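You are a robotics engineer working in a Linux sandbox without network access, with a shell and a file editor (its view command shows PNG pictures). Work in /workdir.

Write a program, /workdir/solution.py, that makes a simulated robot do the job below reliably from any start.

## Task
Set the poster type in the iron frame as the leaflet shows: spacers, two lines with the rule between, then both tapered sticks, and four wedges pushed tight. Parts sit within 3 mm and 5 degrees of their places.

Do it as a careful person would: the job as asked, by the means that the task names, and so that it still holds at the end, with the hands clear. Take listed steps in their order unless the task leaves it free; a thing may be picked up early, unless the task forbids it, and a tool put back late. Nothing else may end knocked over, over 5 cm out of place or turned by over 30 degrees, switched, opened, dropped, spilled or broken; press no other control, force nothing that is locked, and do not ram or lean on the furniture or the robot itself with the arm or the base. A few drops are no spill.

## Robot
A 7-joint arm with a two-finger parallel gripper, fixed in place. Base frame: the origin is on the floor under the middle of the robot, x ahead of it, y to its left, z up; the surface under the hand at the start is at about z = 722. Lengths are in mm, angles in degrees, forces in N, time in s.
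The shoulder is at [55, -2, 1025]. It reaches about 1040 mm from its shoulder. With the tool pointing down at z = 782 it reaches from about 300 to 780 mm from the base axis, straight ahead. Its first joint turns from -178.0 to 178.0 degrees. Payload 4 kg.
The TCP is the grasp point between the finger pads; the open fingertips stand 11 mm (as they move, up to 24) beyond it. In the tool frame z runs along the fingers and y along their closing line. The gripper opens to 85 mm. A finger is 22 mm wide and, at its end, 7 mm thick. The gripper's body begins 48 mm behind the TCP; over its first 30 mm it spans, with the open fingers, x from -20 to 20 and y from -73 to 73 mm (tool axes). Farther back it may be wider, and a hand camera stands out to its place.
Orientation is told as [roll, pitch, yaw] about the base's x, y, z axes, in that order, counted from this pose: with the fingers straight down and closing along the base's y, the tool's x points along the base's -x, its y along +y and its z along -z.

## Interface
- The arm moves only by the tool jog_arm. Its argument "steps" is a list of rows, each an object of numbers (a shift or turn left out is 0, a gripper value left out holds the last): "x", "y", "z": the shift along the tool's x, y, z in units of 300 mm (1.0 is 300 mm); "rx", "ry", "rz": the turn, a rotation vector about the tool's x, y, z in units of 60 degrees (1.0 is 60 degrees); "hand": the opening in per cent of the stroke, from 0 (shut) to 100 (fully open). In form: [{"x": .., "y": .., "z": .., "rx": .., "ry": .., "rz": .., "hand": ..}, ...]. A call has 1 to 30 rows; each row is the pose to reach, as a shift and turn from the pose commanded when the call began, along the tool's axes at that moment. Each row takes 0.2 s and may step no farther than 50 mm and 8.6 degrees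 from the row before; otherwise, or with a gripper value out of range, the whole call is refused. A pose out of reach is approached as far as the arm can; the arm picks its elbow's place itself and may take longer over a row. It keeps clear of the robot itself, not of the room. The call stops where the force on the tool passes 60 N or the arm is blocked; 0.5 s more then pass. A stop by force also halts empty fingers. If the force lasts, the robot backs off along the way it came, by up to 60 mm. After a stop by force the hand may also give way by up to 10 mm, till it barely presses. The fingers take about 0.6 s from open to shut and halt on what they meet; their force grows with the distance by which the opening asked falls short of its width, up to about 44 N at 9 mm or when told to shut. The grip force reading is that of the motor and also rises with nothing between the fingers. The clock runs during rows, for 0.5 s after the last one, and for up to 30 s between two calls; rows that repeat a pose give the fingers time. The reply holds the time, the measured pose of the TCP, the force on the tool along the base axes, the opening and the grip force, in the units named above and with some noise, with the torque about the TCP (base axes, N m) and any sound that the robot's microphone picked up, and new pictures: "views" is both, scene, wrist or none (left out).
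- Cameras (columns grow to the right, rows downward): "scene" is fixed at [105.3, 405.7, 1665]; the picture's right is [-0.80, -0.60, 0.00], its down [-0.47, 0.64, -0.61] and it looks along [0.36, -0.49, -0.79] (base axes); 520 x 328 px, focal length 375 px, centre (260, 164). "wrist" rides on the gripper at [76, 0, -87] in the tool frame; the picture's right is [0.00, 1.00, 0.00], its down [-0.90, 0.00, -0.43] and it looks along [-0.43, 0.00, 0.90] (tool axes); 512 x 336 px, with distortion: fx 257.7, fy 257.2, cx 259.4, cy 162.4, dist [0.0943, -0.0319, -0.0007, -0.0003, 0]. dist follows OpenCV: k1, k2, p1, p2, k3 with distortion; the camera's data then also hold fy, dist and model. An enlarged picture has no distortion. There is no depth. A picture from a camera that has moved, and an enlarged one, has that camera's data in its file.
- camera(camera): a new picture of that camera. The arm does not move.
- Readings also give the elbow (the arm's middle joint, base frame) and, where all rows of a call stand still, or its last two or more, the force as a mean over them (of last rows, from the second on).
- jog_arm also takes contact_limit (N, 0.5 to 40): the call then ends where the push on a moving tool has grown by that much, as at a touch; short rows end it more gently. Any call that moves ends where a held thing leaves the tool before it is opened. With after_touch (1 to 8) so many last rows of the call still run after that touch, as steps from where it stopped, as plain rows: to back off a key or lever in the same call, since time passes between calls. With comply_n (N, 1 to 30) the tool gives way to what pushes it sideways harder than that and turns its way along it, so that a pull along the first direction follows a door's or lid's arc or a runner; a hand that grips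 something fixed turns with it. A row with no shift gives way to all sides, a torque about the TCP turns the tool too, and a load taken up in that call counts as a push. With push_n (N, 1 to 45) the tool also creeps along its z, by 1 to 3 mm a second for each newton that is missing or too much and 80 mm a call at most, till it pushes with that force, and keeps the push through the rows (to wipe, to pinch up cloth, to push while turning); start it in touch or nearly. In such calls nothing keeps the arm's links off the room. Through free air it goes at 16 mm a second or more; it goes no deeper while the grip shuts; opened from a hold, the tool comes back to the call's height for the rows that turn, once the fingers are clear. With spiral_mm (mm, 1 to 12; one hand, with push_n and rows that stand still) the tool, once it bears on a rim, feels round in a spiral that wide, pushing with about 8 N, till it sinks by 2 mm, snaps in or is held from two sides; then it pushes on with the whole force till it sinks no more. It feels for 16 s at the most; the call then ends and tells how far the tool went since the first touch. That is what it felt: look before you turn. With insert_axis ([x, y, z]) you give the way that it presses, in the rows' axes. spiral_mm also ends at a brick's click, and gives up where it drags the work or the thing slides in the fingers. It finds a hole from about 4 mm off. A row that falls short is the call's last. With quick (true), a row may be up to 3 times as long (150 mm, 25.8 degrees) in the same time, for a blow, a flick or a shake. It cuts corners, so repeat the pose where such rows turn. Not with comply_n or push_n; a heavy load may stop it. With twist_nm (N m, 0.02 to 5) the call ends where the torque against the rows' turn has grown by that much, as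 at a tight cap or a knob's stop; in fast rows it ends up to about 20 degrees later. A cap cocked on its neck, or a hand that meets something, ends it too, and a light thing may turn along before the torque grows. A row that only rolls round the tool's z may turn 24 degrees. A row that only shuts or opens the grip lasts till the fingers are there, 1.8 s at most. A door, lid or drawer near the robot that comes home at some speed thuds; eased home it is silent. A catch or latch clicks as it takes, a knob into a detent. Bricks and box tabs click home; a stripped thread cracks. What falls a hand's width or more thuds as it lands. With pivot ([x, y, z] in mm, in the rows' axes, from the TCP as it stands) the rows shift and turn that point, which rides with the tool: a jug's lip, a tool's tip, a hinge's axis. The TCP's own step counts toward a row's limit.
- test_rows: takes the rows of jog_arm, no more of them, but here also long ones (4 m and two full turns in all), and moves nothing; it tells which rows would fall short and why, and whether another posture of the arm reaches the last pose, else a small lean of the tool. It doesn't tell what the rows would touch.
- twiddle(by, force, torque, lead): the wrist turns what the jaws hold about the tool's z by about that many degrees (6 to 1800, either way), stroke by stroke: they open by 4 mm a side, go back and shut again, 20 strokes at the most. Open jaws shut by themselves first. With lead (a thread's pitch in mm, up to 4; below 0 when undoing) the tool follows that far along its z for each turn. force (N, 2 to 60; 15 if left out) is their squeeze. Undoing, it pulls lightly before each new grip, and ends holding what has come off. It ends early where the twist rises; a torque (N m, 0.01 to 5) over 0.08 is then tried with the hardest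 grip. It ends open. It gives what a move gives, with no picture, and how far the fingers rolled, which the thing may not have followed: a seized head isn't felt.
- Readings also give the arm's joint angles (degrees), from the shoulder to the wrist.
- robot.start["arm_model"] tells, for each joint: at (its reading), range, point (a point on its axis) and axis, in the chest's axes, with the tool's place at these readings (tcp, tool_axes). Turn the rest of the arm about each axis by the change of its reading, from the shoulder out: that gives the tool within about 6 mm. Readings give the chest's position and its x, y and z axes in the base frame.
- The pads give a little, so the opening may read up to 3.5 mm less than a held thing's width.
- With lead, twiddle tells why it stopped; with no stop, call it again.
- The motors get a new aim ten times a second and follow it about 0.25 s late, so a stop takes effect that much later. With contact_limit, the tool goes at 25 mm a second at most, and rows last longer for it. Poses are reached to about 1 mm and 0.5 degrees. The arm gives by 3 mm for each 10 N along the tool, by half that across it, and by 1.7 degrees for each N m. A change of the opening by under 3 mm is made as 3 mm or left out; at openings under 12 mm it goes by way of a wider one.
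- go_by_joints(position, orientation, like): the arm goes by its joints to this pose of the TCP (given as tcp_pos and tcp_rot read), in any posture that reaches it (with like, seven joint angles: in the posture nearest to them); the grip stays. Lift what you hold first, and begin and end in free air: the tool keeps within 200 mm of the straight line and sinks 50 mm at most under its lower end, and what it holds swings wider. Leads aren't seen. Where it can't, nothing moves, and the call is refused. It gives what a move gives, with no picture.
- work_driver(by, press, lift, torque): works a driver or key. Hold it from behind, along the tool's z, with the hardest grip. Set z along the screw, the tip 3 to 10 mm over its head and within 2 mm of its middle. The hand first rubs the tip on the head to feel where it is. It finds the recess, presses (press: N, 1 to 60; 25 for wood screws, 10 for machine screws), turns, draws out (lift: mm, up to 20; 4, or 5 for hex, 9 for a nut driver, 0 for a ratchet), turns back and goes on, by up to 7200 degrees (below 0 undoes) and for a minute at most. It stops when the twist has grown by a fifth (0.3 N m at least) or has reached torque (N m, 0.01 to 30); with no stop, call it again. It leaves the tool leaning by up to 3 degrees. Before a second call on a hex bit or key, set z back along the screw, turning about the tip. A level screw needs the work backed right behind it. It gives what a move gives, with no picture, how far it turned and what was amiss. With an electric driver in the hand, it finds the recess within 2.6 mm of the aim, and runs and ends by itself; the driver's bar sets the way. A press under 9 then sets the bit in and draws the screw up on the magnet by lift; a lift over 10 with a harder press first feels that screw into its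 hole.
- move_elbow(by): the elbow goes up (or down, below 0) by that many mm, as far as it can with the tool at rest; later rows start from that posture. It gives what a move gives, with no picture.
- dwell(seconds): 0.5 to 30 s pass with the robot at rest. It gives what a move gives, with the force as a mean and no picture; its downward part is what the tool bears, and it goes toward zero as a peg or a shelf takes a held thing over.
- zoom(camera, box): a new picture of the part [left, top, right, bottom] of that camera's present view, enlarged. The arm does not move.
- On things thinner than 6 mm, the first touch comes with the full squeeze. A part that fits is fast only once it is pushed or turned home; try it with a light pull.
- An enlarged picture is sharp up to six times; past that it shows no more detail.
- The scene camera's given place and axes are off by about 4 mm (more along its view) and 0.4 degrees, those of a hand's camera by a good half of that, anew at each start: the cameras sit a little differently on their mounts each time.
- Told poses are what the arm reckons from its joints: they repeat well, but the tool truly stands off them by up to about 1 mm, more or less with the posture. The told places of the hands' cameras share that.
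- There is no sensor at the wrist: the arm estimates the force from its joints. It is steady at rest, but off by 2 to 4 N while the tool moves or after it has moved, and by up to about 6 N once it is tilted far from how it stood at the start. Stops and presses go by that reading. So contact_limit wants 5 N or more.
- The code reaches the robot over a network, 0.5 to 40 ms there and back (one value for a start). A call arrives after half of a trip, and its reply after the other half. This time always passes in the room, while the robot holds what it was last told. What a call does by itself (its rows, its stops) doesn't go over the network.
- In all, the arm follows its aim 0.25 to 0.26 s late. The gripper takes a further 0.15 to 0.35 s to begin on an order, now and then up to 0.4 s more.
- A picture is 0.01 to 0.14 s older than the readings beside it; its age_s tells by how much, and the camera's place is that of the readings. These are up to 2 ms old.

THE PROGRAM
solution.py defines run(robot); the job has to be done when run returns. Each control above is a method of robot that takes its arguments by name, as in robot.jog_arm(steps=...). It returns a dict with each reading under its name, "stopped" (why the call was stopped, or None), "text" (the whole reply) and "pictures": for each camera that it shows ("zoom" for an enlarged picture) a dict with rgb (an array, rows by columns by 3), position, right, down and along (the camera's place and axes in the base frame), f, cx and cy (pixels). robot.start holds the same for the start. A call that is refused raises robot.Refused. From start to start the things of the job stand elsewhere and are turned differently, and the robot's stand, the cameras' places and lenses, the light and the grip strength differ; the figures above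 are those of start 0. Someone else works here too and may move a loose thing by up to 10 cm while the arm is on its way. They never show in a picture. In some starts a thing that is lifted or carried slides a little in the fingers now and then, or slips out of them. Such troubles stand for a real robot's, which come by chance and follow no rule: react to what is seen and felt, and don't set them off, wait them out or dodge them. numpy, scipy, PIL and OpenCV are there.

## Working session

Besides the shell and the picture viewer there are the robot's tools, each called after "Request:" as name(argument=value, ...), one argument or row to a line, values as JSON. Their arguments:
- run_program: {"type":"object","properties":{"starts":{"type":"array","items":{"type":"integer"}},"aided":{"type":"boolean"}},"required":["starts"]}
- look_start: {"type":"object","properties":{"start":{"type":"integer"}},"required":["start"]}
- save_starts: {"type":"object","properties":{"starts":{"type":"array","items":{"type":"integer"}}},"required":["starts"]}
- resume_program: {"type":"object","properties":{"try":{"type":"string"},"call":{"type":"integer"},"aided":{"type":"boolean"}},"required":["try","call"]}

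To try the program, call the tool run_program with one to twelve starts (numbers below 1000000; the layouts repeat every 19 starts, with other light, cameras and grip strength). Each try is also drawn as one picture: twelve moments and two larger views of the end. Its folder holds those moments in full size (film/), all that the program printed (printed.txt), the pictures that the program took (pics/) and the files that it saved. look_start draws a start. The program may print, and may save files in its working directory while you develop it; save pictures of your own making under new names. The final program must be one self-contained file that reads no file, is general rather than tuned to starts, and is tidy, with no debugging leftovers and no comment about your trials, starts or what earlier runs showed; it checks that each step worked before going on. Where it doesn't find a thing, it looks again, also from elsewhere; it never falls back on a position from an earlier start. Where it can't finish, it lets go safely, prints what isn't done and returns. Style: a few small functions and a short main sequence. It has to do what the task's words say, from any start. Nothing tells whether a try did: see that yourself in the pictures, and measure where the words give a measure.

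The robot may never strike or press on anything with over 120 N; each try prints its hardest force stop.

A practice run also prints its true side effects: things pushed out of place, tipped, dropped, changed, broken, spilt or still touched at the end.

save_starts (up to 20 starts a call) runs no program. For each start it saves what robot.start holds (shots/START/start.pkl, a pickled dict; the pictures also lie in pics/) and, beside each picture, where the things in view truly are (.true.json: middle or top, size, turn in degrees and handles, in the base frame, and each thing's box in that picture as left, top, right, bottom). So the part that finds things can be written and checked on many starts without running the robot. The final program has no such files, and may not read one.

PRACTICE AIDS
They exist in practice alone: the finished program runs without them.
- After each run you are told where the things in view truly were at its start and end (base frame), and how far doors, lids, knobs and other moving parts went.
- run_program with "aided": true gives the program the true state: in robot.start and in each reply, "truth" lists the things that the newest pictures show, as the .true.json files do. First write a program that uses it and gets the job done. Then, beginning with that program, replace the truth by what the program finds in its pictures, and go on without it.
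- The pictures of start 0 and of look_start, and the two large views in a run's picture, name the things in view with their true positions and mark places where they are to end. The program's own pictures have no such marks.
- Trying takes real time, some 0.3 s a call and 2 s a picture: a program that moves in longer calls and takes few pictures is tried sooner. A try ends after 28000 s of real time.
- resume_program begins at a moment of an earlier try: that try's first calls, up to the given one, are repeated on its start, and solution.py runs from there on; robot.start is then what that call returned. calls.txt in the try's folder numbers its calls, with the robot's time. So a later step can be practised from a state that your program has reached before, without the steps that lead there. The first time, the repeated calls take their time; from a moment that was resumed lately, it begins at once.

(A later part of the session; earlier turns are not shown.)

```bash
cd /workdir && ls && wc -l src/*.py && cat build.sh dev.sh && cat src/a_head.py src/b_geometry.py src/c_shapes.py
```

```text
F.pkl
base.py
body1.py
body_drop.py
body_drop2.py
build.sh
cal.pkl
common.py
dev.sh
dropres.pkl
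droptruth.pkl
ed.py
exp1.py
geo.py
glyph_mean.pkl
glyph_views.pkl
lk.sh
mont.py
pics
resume.py
runs
shots
sol.py
solution.py
src
src_v1
src_v2
src_v3
start0
t_c2.py
t_cal.py
t_cal2.py
t_chain.py
t_col.py
t_dbg.py
t_drop.py
t_dropset.py
t_frame.py
t_g.py
t_g2.py
t_glyph.py
t_hold.py
t_hover.py
t_insp.py
t_leaf.py
t_leafview.py
t_line.py
t_match.py
t_ov.py
t_plan.py
t_reach.py
t_rec.py
t_rule.py
t_s2.py
t_slide.py
t_snap.py
t_stick.py
t_surv.py
t_truth.py
t_v.py
t_x1.py
t_x2.py
t_x3.py
t_x4.py
v
x4.out
x_search.py
   17 src/a_head.py
   90 src/b_geometry.py
   81 src/c_shapes.py
  127 src/d_vision.py
  135 src/d_z_search.py
  126 src/e_arm.py
   59 src/f_plan.py
  702 src/g_job.py
   63 src/z_debug.py
 1400 total
#!/bin/bash
cat src/[a-y]_*.py > sol.py
cat sol.py src/z_debug.py > solution.py
python -c "import solution"
#!/bin/bash
./build.sh; cat sol.py $1 src/z_debug.py > solution.py; python -c "import solution"
"""Sets the poster type in the iron frame and locks it with the sticks and wedges.

Lengths are in mm and angles in degrees. A pose is a 4 x 4 matrix in the base frame. A part's pose is that of the
middle of its foot. The hand's pose has z up along the fingers and y along their closing line; its camera sits at -x.
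"""
import itertools
from collections import Counter
from contextlib import suppress
from dataclasses import dataclass
from functools import cache

import cv2
import numpy as np
from scipy.optimize import least_squares
from scipy.spatial import ConvexHull
from scipy.spatial.transform import Rotation


# ---------------------------------------------------------------- geometry

LEFT, AWAY, UP = np.diag([-1.0, 1, 1])
QUARTER_TURNS = np.tile(np.eye(4), (24, 1, 1))
QUARTER_TURNS[:, :3, :3] = Rotation.create_group('O').as_matrix().round()


def pose(x=0, y=0, z=0, yaw=0, pitch=0, roll=0):
    return poses(np.array([[x, y, z, yaw, pitch, roll]], float))[0]


def poses(rows):
    result = np.tile(np.eye(4), (len(rows), 1, 1))
    result[:, :3, :3] = Rotation.from_euler('ZYX', rows[:, 3:], degrees=True).as_matrix()
    result[:, :3, 3] = rows[:, :3]
    return result


def numbers(place):
    """x, y, z, yaw, pitch and roll of a pose."""
    return np.r_[place[:3, 3], Rotation.from_matrix(place[:3, :3]).as_euler('ZYX', degrees=True)]


def apply(place, points):
    return np.asarray(points, float) @ place[..., :3, :3].swapaxes(-1, -2) + place[..., None, :3, 3]


def between(first, second):
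    """The second pose in the axes of the first."""
    return np.linalg.inv(first) @ second


def heading(place):
    """The yaw that is left of a pose once its lean is undone."""
    return np.degrees(np.arctan2(place[1, 0] - place[0, 1], place[0, 0] + place[1, 1]))


def lean(place):
    """The turn about a level axis that takes the upright to a pose's z, as a rotation vector."""
    return Rotation.from_matrix((place @ pose(yaw=-heading(place)))[:3, :3]).as_rotvec(degrees=True)


def tilt(place):
    return np.degrees(np.arccos(np.clip(place[2, 2], -1, 1)))


def shifted(place, shift):
    return pose(*shift) @ place


def apart(first, second):
    return np.linalg.norm(first[:3, 3] - second[:3, 3])


def slope(places):
    """How far a pose is from lying flat on any of its six sides."""
    return np.degrees(np.arccos(np.minimum(abs(places[..., 2, :3]).max(-1), 1)))


def taper(length, wide, narrow):
    """Outline along x, with the narrow end at +x."""
    return np.array([[-length, -wide], [length, -narrow], [length, narrow], [-length, wide]]) / 2


def box(length, width):
    return taper(length, width, width)


def circle(radius, x=0, y=0):
    angles = np.radians(np.arange(0, 360, 15))
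    return np.c_[x + radius * np.cos(angles), y + radius * np.sin(angles)]


def rim(outline, z, gap=2.0, least=1):
    """Points along an outline at height z, each with the normal to the right of its way."""
    rows = []
    for start, way in zip(outline, np.roll(outline, -1, 0) - outline):
        length = np.linalg.norm(way)
        count = max(least, round(length / gap))
        rows += [[*start + way * (i + 1) / (count + 1), z, way[1] / length, -way[0] / length, 0] for i in range(count)]
    return rows


def clearance(points, things):
    """Distance of each point from the nearest of the (shape, pose) pairs; under 0 inside one."""
    gaps = [(apply(np.linalg.inv(place), points) @ shape.faces[:, :3].T + shape.faces[:, 3]).max(-1)
            for shape, place in things]
    return np.min(gaps + [np.full(np.shape(points)[:-1], 1e3)], 0)


# ---------------------------------------------------------------- the things

class Shape:
    """What a thing looks like from above.

    patches: (outlines, shade) pairs, painted in turn; channel: the mix of log red, green and blue that they refer to;
    faint: contrast in that channel that counts as noise; marks: outlines with the brighter side on their left.
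    """

    def __init__(self, outline, height, patches, channel, faint, yaws, marks=(), plain=True):
        self.outline, self.height, self.patches = outline, height, patches
        self.channel, self.faint, self.yaws = channel, faint, yaws
        if outline is not None:
            self.corners = np.array([[x, y, z] for z in (0, height) for x, y in outline])
            self.faces = ConvexHull(self.corners).equations
        edges = [row + [1] for mark in marks for row in rim(mark, height)]
        edges += [row + [0] for z in (height, 0) if plain for row in rim(outline, z, 4.0, 14)]
        self.edges = np.array(edges)


def letter(width, face):
    glyph = [np.array([corner.split(',') for corner in loop.split()], float) for loop in face.split('/')]
    patches = [([box(width + 1, 51)], 0), (glyph, 1)]
    return Shape(box(width, 50), 23, patches, (1.2, 0, -0.3), 0.15, range(0, 360, 10), glyph, False)


def bar(length, wide, narrow, height, channel, faint):
    outline = taper(length, wide, narrow)
    patches = [([taper(length + 16, wide + 16, narrow + 16)], 0), ([outline], 1)]
    return Shape(outline, height, patches, channel, faint, range(0, 180 if wide == narrow else 360, 3))


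def wedge(wide):
    outline, arrow = taper(42, wide, wide - 6), np.array([[-8, -6], [-8, 6], [12, 0]])
    patches = [([taper(54, wide + 12, wide + 6)], 0.6), ([outline], 1), ([arrow], -0.2)]
    return Shape(outline, 19, patches, (-0.5, 1.5, -0.5), 0.05, range(0, 360, 10), [arrow])


SHAPES = {
    'long spacer': bar(167, 15, 15, 19, (1.2, 0, -0.4), 0.06),
    'short spacer': bar(108, 15, 15, 19, (1.2, 0, -0.4), 0.06),
    'rule': bar(152, 8, 8, 21, (-0.3, 1.3, -0.5), 0.05),
    'stick': bar(161, 30, 7, 19, (0.6, -1, 0.3), 0.04),
    'narrow wedge': wedge(21),
    'wide wedge': wedge(32),
    'Y': letter(40, '-9.3,-22.7 9.3,-22.7 9.3,-13 6.8,-13 6.8,-7 16.2,12.8 18.1,12.8 18.1,22.7 -.5,22.7 -.5,12.8 '
                    '1.2,12.8 -1.7,4.9 -4.9,12.8 -2.9,12.8 -2.9,22.7 -18.2,22.7 -18.2,12.8 -16.2,12.8 -7.1,-7 '
                    '-7.1,-13 -9.3,-13'),
    'A': letter(43, '-19.6,-22.7 .2,-22.7 .2,-13 -2.6,-13 -1.8,-8.7 4,-8.7 5,-13 2.3,-13 2.3,-22.7 19.7,-22.7 19.7,-13 '
                    '17.9,-13 9.1,22.7 -9,22.7 -17.8,-13 -19.6,-13 / -1,-2 1.1,8 3.4,-2'),
    'L': letter(31, '-13.7,-22.7 13.7,-22.7 13.7,-13 11.6,-13 11.6,12.8 13.7,12.8 13.7,22.7 -5.1,22.7 -5.1,12.8 '
                    '-1,12.8 -1,-12.6 -4.6,-12.6 -4.6,-7.5 -13.7,-7.5'),
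    'C': letter(38, '-17.3,-18.5 -11.5,-21.7 -3,-22.9 5.5,-21.7 11,-18.5 15.3,-12.5 17.2,-4.5 17.2,4.5 15.3,12.5 11,18.5 '
                    '5.5,21.7 -3,22.9 -11.5,21.7 -17.3,18.5 -17.3,4.3 -5.2,4.3 -4.9,10.5 -2,12.5 1.3,10.5 1.3,-10.5 '
                    '-2,-12.5 -4.9,-10.5 -5.2,-3.8 -17.3,-3.8'),
    'K': letter(36, '-16.2,-22.7 -4.9,-22.7 1,-4.8 2.5,-6.5 2.5,-13 .6,-13 .6,-22.7 16.2,-22.7 16.2,-13 14.2,-13 '
                    '14.2,12.8 16.2,12.8 16.2,22.7 .8,22.7 .8,12.8 2.6,12.8 2.6,6 -3.4,12.8 -.9,12.8 -.9,22.7 '
                    '-16.2,22.7 -16.2,12.8 -14.1,12.8 -7.4,5 -14.3,-13 -16.2,-13'),
    'N': letter(46, '-19,-22.7 -5.6,-22.7 7.8,3 7.8,-13 5.4,-13 5.4,-22.7 21.3,-22.7 21.3,-13 18.8,-13 18.8,12.8 '
                    '21.3,12.8 21.3,22.7 3.9,22.7 -7.9,0 -7.9,12.8 -5.6,12.8 -5.6,22.7 -21.3,22.7 -21.3,12.8 -19,12.8'),
    'I': letter(21, '-8.7,-22.7 8.7,-22.7 8.7,-13 6.5,-13 6.5,13 8.7,13 8.7,22.7 -8.7,22.7 -8.7,13 -6.5,13 -6.5,-13 '
                    '-8.7,-13'),
    '&': letter(49, '-16.2,-21.8 -11.5,-19.2 -4,-22.2 7,-22.8 15.5,-20.7 20.7,-16.6 22.9,-9.5 20.7,-3.2 15,1 19.6,6 '
                    '20.8,12 17.7,18.6 11.5,21.7 3,23 -5.5,22.3 -14.1,18.9 -14.1,7.6 -2.5,7.6 -1,11.5 3,12.3 5.2,9.8 '
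                    '3,6.7 -7.6,-1 -7.6,2.5 -21.6,2.5 -21.6,-6.8 -17.7,-8 -22.9,-12.8 / -2,-11.5 4.5,-6.3 7.2,-9 5,-12.3'),
}
STICK_END = Shape(None, 19, None, None, None, None, (), False)
STICK_END.edges = np.array([[-80.5, y, 19, -1, 0, 0, 1] for y in range(-11, 12, 2)], float)
RIVETS = np.array([[x, y, 13.5] for x in (-113, 113) for y in (-91, 91)])
RIVET = Shape(None, 0, None, None, None, None, [circle(4.5)], False)
FRAME = Shape(box(275, 228), 12, [([box(260, 215)], 1), ([box(242, 198)], 0), ([box(206, 162)], 1),
                                  ([circle(4.5, x, y) for x, y, _ in RIVETS], 1)], (0, 0.3, 0.7), 0.1, range(0, 180, 3))
LEAFLET = Shape(box(420, 200) + [0, 100], 270, [([box(480, 28)], 0), ([box(420, 14) + [0, 7]], 1)],
                (-1, 0, 1), 0.05, range(-25, 26), (), False)
LEAFLET.faces = ConvexHull([[x, y, z] for x in (-210, 210) for y, z in ((0, 0), (90, 280), (200, 0))]).equations
LEAFLET.height = 0
STONE = Shape(box(275, 228), 24, None, None, None, None)
WALLS = [Shape(outline, 12, None, None, None, None)
         for side in (-1, 1) for outline in (box(242, 16) + [0, 91 * side], box(16, 198) + [113 * side, 0])]
STRIPS = ('long spacer', 'short spacer', 'rule')
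```

```bash
cd /workdir && cat src/d_vision.py
```

```text
# ---------------------------------------------------------------- seeing

def told_place(data):
    return np.r_[np.column_stack([data[key] for key in ('right', 'down', 'along', 'position')]), [[0, 0, 0, 1]]]


class Picture:
    """A picture of the scene camera, or of the one that sits at `mount` on the hand."""

    def __init__(self, data, hand=None, mount=None):
        self.hand = hand
        self.place = told_place(data) if hand is None else hand @ mount
        self.lens = np.zeros(5) if data.get('dist') is None else data['dist']
        self.focal = np.array([data['f'], data.get('fy') or data['f']])
        self.centre = np.array([data['cx'], data['cy']]) - 0.5
        self.image = cv2.GaussianBlur(data['rgb'].astype(np.float32), (0, 0), 0.6)

    def slopes(self, points):
        local = (points - self.place[:3, 3]) @ self.place[:3, :3]
        return np.clip(local[..., :2] / np.maximum(local[..., 2:], 1), -1.2, 1.2)

    def pixels(self, points):
        x, y = np.moveaxis(self.slopes(points), -1, 0)
        k1, k2, p1, p2, k3 = self.lens
        r2 = x * x + y * y
        gain = 1 + r2 * (k1 + r2 * (k2 + r2 * k3))
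        bent = [x * gain + 2 * p1 * x * y + p2 * (r2 + 2 * x * x), y * gain + 2 * p2 * x * y + p1 * (r2 + 2 * y * y)]
        return (np.stack(bent, -1) * self.focal + self.centre).astype(np.float32)

    def colours(self, points):
        return cv2.remap(self.image, self.pixels(points), None, cv2.INTER_CUBIC, borderMode=cv2.BORDER_REPLICATE)

    def worth(self, points):
        """How well the points show: best from straight above, not at all past the border or behind open fingers."""
        pixels = self.pixels(points)
        inside = np.minimum(pixels, self.image.shape[1::-1] - pixels).min(-1) / 25
        if self.hand is not None:
            x, y = np.moveaxis(self.slopes(points), -1, 0)
            inside = np.minimum(inside, np.maximum(0.3 - abs(x), 0.12 + 0.8 * np.maximum(abs(x) - 0.47, 0) - y) * 12)
        sight = self.place[:3, 3] - points
        return np.clip(inside, 0, 1) * (sight[..., 2] / np.linalg.norm(sight, axis=-1)) ** 8


def top_view(pictures, centre, size, grain):
    """The pictures laid onto the level plane of a pose: the cells' places, their log colours and which were seen."""
    x, y = np.meshgrid(*[np.arange(-side / 2, side / 2 + grain, grain) for side in size])
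    points = apply(centre, np.dstack([x, y, 0 * x]))
    weights = [picture.worth(points)[..., None] + 1e-9 for picture in pictures]
    colours = sum(w * picture.colours(points) for w, picture in zip(weights, pictures)) / sum(weights)
    return points, np.log(np.maximum(colours, 0) + 20).astype(np.float32), sum(weights)[..., 0] > 1e-5


def stencil(shape, yaw, grain):
    """The shape's shades, turned by yaw, and the share of each cell that it covers."""
    half = int(np.linalg.norm(shape.patches[0][0][0], axis=1).max() / grain) + 1
    layers = np.zeros((8 * half + 4, 8 * half + 4, 2), np.float32)
    for outlines, shade in shape.patches:
        corners = [(outline @ pose(yaw=yaw)[:2, :2].T / grain + half) * 4 + 1.5 for outline in outlines]
        cv2.fillPoly(layers, [np.int32(c * 16) for c in corners], (shade, 1), shift=4)
    shades, cover = cv2.split(cv2.resize(layers, (2 * half + 1,) * 2, interpolation=cv2.INTER_AREA))
    return shades / np.maximum(cover, 1e-6), cover / cover.sum()


def match(pictures, shape, centre, size, grain=2.0, yaws=None, count=1, taken=()):
    """The best (score, pose) pairs of a shape that stands on the plane of `centre`, by normalised correlation."""
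    half = len(stencil(shape, 0, grain)[0]) // 2
    points, colours, seen = top_view(pictures, centre @ pose(z=shape.height), np.add(size, 2 * half * grain), grain)
    seen[:half] = seen[-half:] = seen[:, :half] = seen[:, -half:] = False
    image = colours @ np.float32(shape.channel)
    image -= image.mean()
    best, best_yaw = np.zeros(image.shape), np.zeros(image.shape)
    for yaw in shape.yaws if yaws is None else yaws:
        shades, cover = stencil(shape, yaw, grain)
        shades -= (shades * cover).sum()
        shades /= np.sqrt((shades ** 2 * cover).sum())
        variance = cv2.filter2D(image ** 2, -1, cover) - cv2.filter2D(image, -1, cover) ** 2
        score = seen * cv2.filter2D(image, -1, shades * cover) / np.sqrt(abs(variance) + shape.faint ** 2)
        best_yaw[score > best] = yaw
        best = np.maximum(best, score)
    best[clearance(points - [0, 0, shape.height], taken) < 6] = 0
    found = []
    for _ in range(count):
        cell = np.unravel_index(best.argmax(), best.shape)
        found.append((best[cell], pose(*points[cell][:2], centre[2, 3], numbers(centre)[3] + best_yaw[cell])))
        best[np.linalg.norm(points - points[cell], axis=-1) < 25] = 0
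    return found


def edge_scores(picture, shape, places, reach):
    """Mean contrast across the shape's edges, for each of the poses."""
    points, normals, signed = shape.edges[:, :3], shape.edges[:, 3:6], shape.edges[:, 6]
    eye = apply(np.linalg.inv(places[0]), [picture.place[:3, 3]])
    shown = (points[:, 2] > 0) | (((eye - points) * normals).sum(1) > 12)
    points, normals, signed = points[shown], normals[shown], signed[shown]
    step = (picture.colours(apply(places, points - reach * normals))
            - picture.colours(apply(places, points + reach * normals)))
    contrast = np.where(signed, step[..., 0], np.sqrt((step ** 2).mean(-1)))
    return (contrast / (abs(contrast) + 30)).mean(-1)


def fit(picture, shape, guess, spread):
    """Score and pose where the edges fit best; spread is the doubt in x, y, z, yaw, pitch and roll."""
    random = np.random.default_rng(0)
    pixel = np.linalg.norm(picture.place[:3, 3] - guess[:3, 3]) / picture.focal[0]
    spread = np.r_[spread, np.zeros(6 - len(spread))]
    trials = random.uniform(-1, 1, (900, 6)) * spread
    for scale in 0.7 ** np.arange(9):
        scores = edge_scores(picture, shape, guess @ poses(trials), max(pixel, 1.5 * scale))
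        leaders = trials[np.argsort(-scores)[:20]]
        mixes = leaders[random.integers(20, size=(3, 300))]
        trials = np.r_[leaders, mixes[0] + 0.5 * (mixes[1] - mixes[2]) + random.normal(0, 0.1 * scale, (300, 6)) * spread]
    return scores.max(), guess @ pose(*leaders[0])


def calibrate(sightings, mount, frame):
    """The hand camera's true mount and the frame's pose, from (picture, rivet, point where it seemed to be)."""
    def errors(values):
        rivets, misses = apply(frame @ pose(*values[6:8], 0, values[8]), RIVETS), []
        for picture, rivet, point in sightings:
            local = apply(np.linalg.inv(picture.hand @ mount @ pose(*values[:6])), [rivets[rivet]])[0]
            misses += list(local[:2] - picture.slopes(point) * local[2])
        return np.r_[misses, 0.05 * values[:6]]

    result = least_squares(errors, np.zeros(9), loss='soft_l1', f_scale=0.4)
    return mount @ pose(*result.x[:6]), frame @ pose(*result.x[6:8], 0, result.x[8]), np.sqrt(np.mean(result.fun ** 2))
```

```bash
cd /workdir && cat src/d_z_search.py src/e_arm.py src/f_plan.py
```

```text
# ---------------------------------------------------------------- seeing a part that has fallen

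# Mean log colour, red against green and green against blue.
TINT_MIX = np.array([[1 / 3, 1, 0], [1 / 3, -1, 1], [1 / 3, 0, -1]], np.float32)
TINTS = {'spacer': (5.25, 0.2, 0.37), 'rule': (4.6, 0.25, 1.0), 'stick': (4.4, 0.57, 0.55), 'wedge': (5.2, 0.2, 0.7)}
DARK_WOOD = (4.1, 0.25, 0.3)
RANDOM = np.random.default_rng(0)


class Solid:
    """A part's body, about its middle: points on its edges, each with the normals of the two faces that meet there."""

    def __init__(self, kind):
        shape = SHAPES[kind]
        height = 20 if len(kind) == 1 else 22 if kind == 'rule' else shape.height
        sides = [row[3:] for row in rim(shape.outline, 0, 1e3)]
        edges = [row + [0, 0, up] for up in (-1, 1) for row in rim(shape.outline, up * height / 2, 22, 3)]
        edges += [[*corner, up * height / 6, *sides[i - 1], *sides[i]] for i, corner in enumerate(shape.outline) for up in (-1, 1)]
        self.edges, self.foot = np.array(edges), pose(z=-height / 2)
        self.size = np.ptp(self.edges[:, :3], axis=0)
        self.points = np.r_[self.edges[:, :3], np.diag(self.size) * 0.3, np.diag(self.size) * -0.3]
        self.marks = shape.edges[shape.edges[:, 6] > 0][::3 if len(kind) == 1 else 1, :6] - [0, 0, height / 2, 0, 0, 0]
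        self.tint = np.float32(TINTS.get(kind.split()[-1], DARK_WOOD))

    def likeness(self, colours):
        offsets = (np.log(np.maximum(colours, 0) + 20) @ TINT_MIX - self.tint) / np.float32([0.45, 0.14, 0.3])
        return np.exp(-0.5 * (offsets ** 2).sum(-1))


SOLIDS = {kind: Solid(kind) for kind in SHAPES}


class Ground:
    """The heights of the table and of the things on it, around a pose on the table."""

    def __init__(self, centre, things):
        self.corner = centre[:3, 3] - [300, 300, 0]
        cells = self.corner + np.moveaxis(np.mgrid[:600:2, :600:2, :1], 0, -1)[:, :, 0]
        heights = np.zeros((300, 300))
        for shape, place in things:
            rise = shape.faces[:, :3] @ place[2, :3] + 1e-6
            levels = -(apply(np.linalg.inv(place), cells) @ shape.faces[:, :3].T + shape.faces[:, 3]) / rise
            top, bottom = levels[..., rise > 0].min(-1), levels[..., rise < 0].max(-1)
            heights = np.maximum(heights, top * (top > bottom))
        self.heights = cv2.erode(heights, np.ones((3, 3))) + centre[2, 3]

    def gap(self, solid, places):
        """How far a part hangs over the ground in each of the poses; under 0 where it would be sunk into it."""
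        points = apply(places, solid.points)
        x, y, _ = np.moveaxis(np.clip((points - self.corner) / 2 + 0.5, 0, 299).astype(int), -1, 0)
        return (points[..., 2] - self.heights[x, y]).min(-1)

    def lay(self, solid, places, flat):
        """The poses brought down to the ground; those marked `flat` are levelled first."""
        axes = abs(places[:, 2, :3]).argmax(1)
        ups = places[np.arange(len(places)), :3, axes]
        turns = np.cross(ups * np.sign(ups[:, 2:]), UP) * flat
        places[:, :3, :3] = Rotation.from_rotvec(turns).as_matrix() @ places[:, :3, :3]
        places[:, 2, 3] -= self.gap(solid, places)
        return places


def contour_scores(picture, solid, places, reach):
    """For each pose: how well the part's edges show, in its colour, and what share of its contour is in view."""
    points = apply(places, solid.edges[:, :3])
    sight = picture.place[:3, 3] - points
    sight /= np.linalg.norm(sight, axis=-1, keepdims=True)
    first, second = (solid.edges[:, i:i + 3] @ places[:, :3, :3].swapaxes(1, 2) for i in (3, 6))
    a, b = (sight * first).sum(-1), (sight * second).sum(-1)
    length = np.hypot(a, b) + 1e-6
    outward = (second * a[..., None] - first * b[..., None]) * (reach * np.sign(a - b) / length)[..., None]
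    inner, outer = picture.colours(points - outward), picture.colours(points + outward)
    step, like = np.sqrt(((inner - outer) ** 2).mean(-1)), solid.likeness(inner)
    contrast = step / (step + 30)
    contour, crease = length * (a * b < 0), length * (np.minimum(a, b) > 0)
    scores = contour * (contrast * (1 + like) / 2 + (like - solid.likeness(outer)) / 4) + crease * (contrast - 0.1) / 2
    seen = np.minimum(100 * picture.worth(points), 1) / contour.sum(1, keepdims=True)
    return (scores * seen).sum(1), (contour * seen).sum(1)


def mark_scores(picture, solid, places, reach):
    """For each pose: how well the letter or the arrow shows, where it faces the camera."""
    if not len(solid.marks):
        return 0
    sight = picture.place[:3, 3] - places[:, :3, 3]
    facing = np.clip(3 * (sight * places[:, :3, 2]).sum(1) / np.linalg.norm(sight, axis=1) - 0.15, 0, 1)
    inner, outer = (picture.colours(apply(places, solid.marks[:, :3] + way * solid.marks[:, 3:])) for way in (-reach, reach))
    step = (inner - outer)[..., 0]
    return facing * ((step / (abs(step) + 30)).mean(1) - 0.1)


def pose_scores(pictures, solid, ground, places, reach):
    if len(places) > 4000:
        return np.concatenate([pose_scores(pictures, solid, ground, half, reach) for half in np.array_split(places, 2)])
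    contours, seen = np.sum([contour_scores(picture, solid, places, reach) for picture in pictures], 0)
    marks = sum(mark_scores(picture, solid, places, reach) for picture in pictures)
    unlikely = 0.04 * np.maximum(-1 - ground.gap(solid, places), 0) + 0.006 * np.minimum(slope(places), 5)
    return (contours + 0.7 * marks) / (seen + 0.5) - unlikely


def offspring(solid, ground, places, count, scale):
    """For each pose, itself and count - 1 others near it; some laid flat, some turned onto another side."""
    length, total = solid.size.max(), len(places) * count
    steps = RANDOM.normal(0, scale, (total, 6)) * [3 + length / 40, 3, 3, 400 / length, 400 / length, 10]
    trials = np.repeat(places, count, 0) @ poses(steps * (RANDOM.random((total, 6)) < 0.5))
    twins = QUARTER_TURNS[np.ptp(abs(QUARTER_TURNS[:, :3, :3]) @ solid.size - solid.size, axis=1) < 10]
    turned, flat = RANDOM.random((2, total)) < 0.3
    trials[turned] = trials[turned] @ RANDOM.choice(twins, turned.sum())
    trials[flat] = ground.lay(solid, trials[flat], True)
    trials[::count] = places
    return trials


def search(pictures, kind, guess, doubt, ground):
    """Score and pose of a part that lies anyhow, about `doubt` from the guess."""
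    solid, count = SOLIDS[kind], 60000
    middle = guess @ np.linalg.inv(solid.foot)
    pictures = sorted(pictures, key=lambda picture: -picture.worth(middle[:3, 3]))[:5]
    rows = np.c_[middle[:3, 3] + doubt * RANDOM.standard_t(4, (count, 3)), RANDOM.uniform(0, 360, count),
                 RANDOM.normal(0, 20, (count, 2)) * (RANDOM.random((count, 1)) < 0.5)]
    places = np.r_[ground.lay(solid, poses(rows) @ RANDOM.choice(QUARTER_TURNS, count), False),
                   offspring(solid, ground, middle[None], 3000, 2)]
    scores = pose_scores(pictures, solid, ground, places, 4)
    for step, scale in enumerate(0.78 ** np.arange(12)):
        kept = max(6, int(400 * 0.6 ** step))
        count = (8000 if step < 5 else 3000) // kept
        trials = offspring(solid, ground, places[np.argsort(-scores)[:kept]], count, scale)
        scores = pose_scores(pictures, solid, ground, trials, max(1.0, 3.5 * scale)).reshape(kept, count)
        places, scores = trials[count * np.arange(kept) + scores.argmax(1)], scores.max(1)
    best = places[scores.argmax()]
    if best[2, 2] < 0 and not len(solid.marks):
        best = best @ pose(roll=180)
    return scores.max(), best @ solid.foot

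# ---------------------------------------------------------------- the arm

class Mishap(Exception):
    """A step did not work."""


TOOL = np.diag([-1.0, 1, -1, 1])
UPPER_ARM, FOREARM, WRIST = 421, 314, 309.5
HAND_BALLS = np.array([[0, -48, 55, 28], [0, 48, 55, 28], [0, 0, 110, 48], [0, 0, 170, 48], [0, 0, 240, 52],
                       [0, 0, 310, 58], [-88, 0, 100, 28], [-55, -25, 165, 28], [-55, 25, 165, 28], [48, 0, 115, 28]])


def tip(opening):
    """How far the fingertips stand beyond the TCP."""
    return 11 + 57.15 * (np.sqrt(1 - (opening / 114.3 - 0.1028) ** 2) - 0.767)


def finger_points(opening):
    return np.array([[x, side * (opening / 2 + share * thick), up - tip(opening)]
                     for x in np.linspace(-11, 11, 5) for side in (-1, 1) for share in (0, 0.5, 1)
                     for up, thick in ((0, 7), (7, 11), (12, 12.5), (24, 12.5), (36, 16))])


class Arm:
    def __init__(self, robot):
        self.robot = robot
        self.shoulder = robot.start['chest position'] + np.multiply(robot.start['arm_model']['point'][0], [1, 1, 0])
        self.note(robot.start)
        self.mount = between(self.hand, told_place(robot.start['pictures']['wrist']))

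    def note(self, reply):
        self.reply, self.width = reply, reply['width']
        self.hand = pose(*reply['tcp_pos'], *reply['tcp_rot'][::-1])

    def bearing(self, point):
        return np.degrees(np.arctan2(point[1] - self.shoulder[1], point[0] - self.shoulder[0]))

    def twist(self, hand):
        """The hand's yaw against the arm; the last joint's stop lies at 0 and 360."""
        return (heading(hand) - self.bearing(hand[:3, 3])) % 360

    def reaches(self, hand):
        wrist = hand[:3, 3] + WRIST * hand[:3, 2] - self.shoulder
        span, spare = np.linalg.norm(wrist), 10 + tilt(hand)
        if not (span < 726 and np.hypot(*wrist[:2]) > 235 and spare < self.twist(hand) < 360 - spare):
            return False
        sag = np.degrees(np.arccos((FOREARM ** 2 + span ** 2 - UPPER_ARM ** 2) / (2 * FOREARM * span)) - np.arcsin(wrist[2] / span))
        along, aside, up = hand[:3, 2] @ pose(yaw=self.bearing(wrist + self.shoulder), pitch=sag)[:3, :3]
        return along < 0.35 and up > 0.6 * abs(aside)  # the wrist bends down from the forearm, and not too far

    def leaned(self, hand):
        """The pose, leaned outward as far as it takes to be in reach."""
        bearing = self.bearing(hand[:3, 3])
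        for angle in range(0, 45, 5):
            result = pose(*hand[:3, 3], bearing, -angle) @ pose(yaw=heading(hand) - bearing)
            if np.linalg.norm(result[:3, 3] + WRIST * result[:3, 2] - self.shoulder) < 715:
                break
        return result

    def follow(self, path, opening=None, **options):
        """Runs through the poses; tells whether the call was stopped."""
        rows = []
        for place in path:
            step = between(self.hand @ TOOL, place @ TOOL)
            values = np.r_[step[:3, 3] / 300, Rotation.from_matrix(step[:3, :3]).as_rotvec(degrees=True) / 60]
            rows.append(dict(zip(('x', 'y', 'z', 'rx', 'ry', 'rz'), values.tolist())))
            if opening is not None:
                rows[-1]['hand'] = float(np.clip(opening / 0.85, 0, 100))
        self.note(self.robot.jog_arm(steps=rows, **options))
        return bool(self.reply['stopped'])

    def line(self, start, target, step):
        """Poses on a straight line to the target that keep the last joint off its stop."""
        first, last = [np.r_[hand[:3, 3], self.twist(hand), lean(hand)[:2]] for hand in (start, target)]
        count = int(max(np.linalg.norm((last - first)[:3]) / step, 1) + 0.999)
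        while True:
            rows = np.linspace(first, last, count + 1)
            rows[:, 3] += np.degrees(np.unwrap(np.radians(self.bearing(rows.T))))
            if np.linalg.norm(np.diff(rows[:, 3:], axis=0), axis=1).max() < 7.5:
                break
            count += 1
        path = poses(rows[1:] * [1, 1, 1, 1, 0, 0])
        path[:, :3, :3] = Rotation.from_rotvec(np.c_[rows[1:, 4:], np.zeros(count)], True).as_matrix() @ path[:, :3, :3]
        return list(path)

    def glide(self, target, opening=None, step=40):
        """Moves through free air, in stages between which the elbow is kept up."""
        for _ in range(12):
            if abs(self.reply['joint angles'][2]) > 30:
                self.note(self.robot.move_elbow(by=200))
            path = self.line(self.hand, target, step)
            if self.follow(path[:12] if len(path) > 14 else path + [target] * 2, opening):
                raise Mishap(self.reply['stopped'])
            if len(path) <= 14 and np.linalg.norm(self.hand[:3, 3] - target[:3, 3]) < 6:
                return
        raise Mishap('the arm fell short')

    def settle(self, target):
        """Takes out what a long move has left over."""
        if np.linalg.norm(self.hand[:3, 3] - target[:3, 3]) > 0.4:
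            self.follow([target] * 2)

    def arrive(self, target, opening=None):
        self.glide(target, opening)
        self.settle(target)

    def feel(self, target, force=6):
        """Moves slowly until the target or a touch; tells whether it touched."""
        step = max(3, np.linalg.norm(self.hand[:3, 3] - target[:3, 3]) / 26)
        return self.follow(self.line(self.hand, target, step) + [target] * 2, contact_limit=force)

    def fingers(self, opening):
        self.follow([self.hand] * 3, opening)

    def unwind(self, target):
        """Goes to a high pose by the joints, ending with the elbow up."""
        like = [self.bearing(target[:3, 3]), 20, 0, 90, 0, 70, self.twist(target) - 180]
        self.note(self.robot.go_by_joints(position=target[:3, 3].tolist(), orientation=numbers(target)[:2:-1].tolist(),
                                          like=[float(angle) for angle in like]))
        self.fingers(85)

    def look(self, camera='wrist'):
        data = self.robot.camera(camera=camera)['pictures'][camera]
        return Picture(data, self.hand, self.mount) if camera == 'wrist' else Picture(data)


# ---------------------------------------------------------------- the leaflet's layout

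# In the frame's axes: from the middle of its floor, x to the right and y away from the robot.
SLANT = np.degrees(np.arctan2(11.5, 161))


@dataclass
class Slot:
    kind: str
    home: np.ndarray    # where the part ends
    entry: np.ndarray   # where it is let down, with room for the fingers
    grip: np.ndarray    # the middle of the fingertips, in the part's axes
    touch: np.ndarray   # the way to its neighbour, felt while it is held
    push: np.ndarray    # the way it is pushed home
    tips: float         # the height of the fingertips in that push


def spot(right, down, yaw=0):
    """A pose measured from the frame's far left corner."""
    return pose(right - 105, 83 - down, 0, yaw)


def line_slots(letters, down):
    slots, right = [], 15
    for kind in letters:
        width = np.ptp(SHAPES[kind].outline[:, 0])
        home = spot(right + width / 2, down)
        slots.append(Slot(kind, home, shifted(home, (6, -16)), pose(max(0, 15 - width / 2), 0, 7), LEFT, AWAY, 13.5))
        right += width
    return slots


def bar_slot(kind, home, touch, push):
    return Slot(kind, home, shifted(home, -6 * touch - 17 * push), pose(z=6), touch, push, 2)


def stick_slot(corner, side):
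    """corner: where the wide end meets the type, with x along the type; side: 1 if the frame is toward +y, else -1."""
    home = corner @ pose(yaw=-side * SLANT) @ pose(80.5, side * 15)
    entry = corner @ pose(0.3, side * 40, 0, side * SLANT) @ pose(80.5, -side * 15)
    return Slot('stick', home, entry, pose(-8, 0, 13), None, -side * corner[:3, 1], 13.5)


def wedge_slot(kind, corner, side, along):
    half = np.ptp(SHAPES[kind].outline[:, 1]) / 2 - 1.5
    home = corner @ pose(along, side * (43 - half), 0, 180 + side * -SLANT)
    entry = shifted(home, 11 * corner[:3, 0] + 2 * side * corner[:3, 1])
    return Slot(kind, home, entry, pose(0, -side * (15.5 - half), 13, 90), -side * corner[:3, 1], -corner[:3, 0], 13.5)


SIDE, FOOT = (spot(167, 2, -90), 1), (spot(2, 123, 0), -1)
SLOTS = [bar_slot('long spacer', spot(83.5, 7.5), LEFT, AWAY), bar_slot('short spacer', spot(7.5, 69, 90), AWAY, LEFT),
         *line_slots('YALC', 40), bar_slot('rule', spot(91, 69), LEFT, AWAY), *line_slots('KNI&', 98),
         stick_slot(*SIDE), stick_slot(*FOOT),
         wedge_slot('narrow wedge', *SIDE, 42.5), wedge_slot('narrow wedge', *FOOT, 42.5),
         wedge_slot('wide wedge', *SIDE, 116), wedge_slot('wide wedge', *FOOT, 116)]
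LOCKS = [(*SIDE, 11, 13, 15), (*FOOT, 12, 14, 16)]  # corner, side and the slots of its stick, narrow and wide wedge
```

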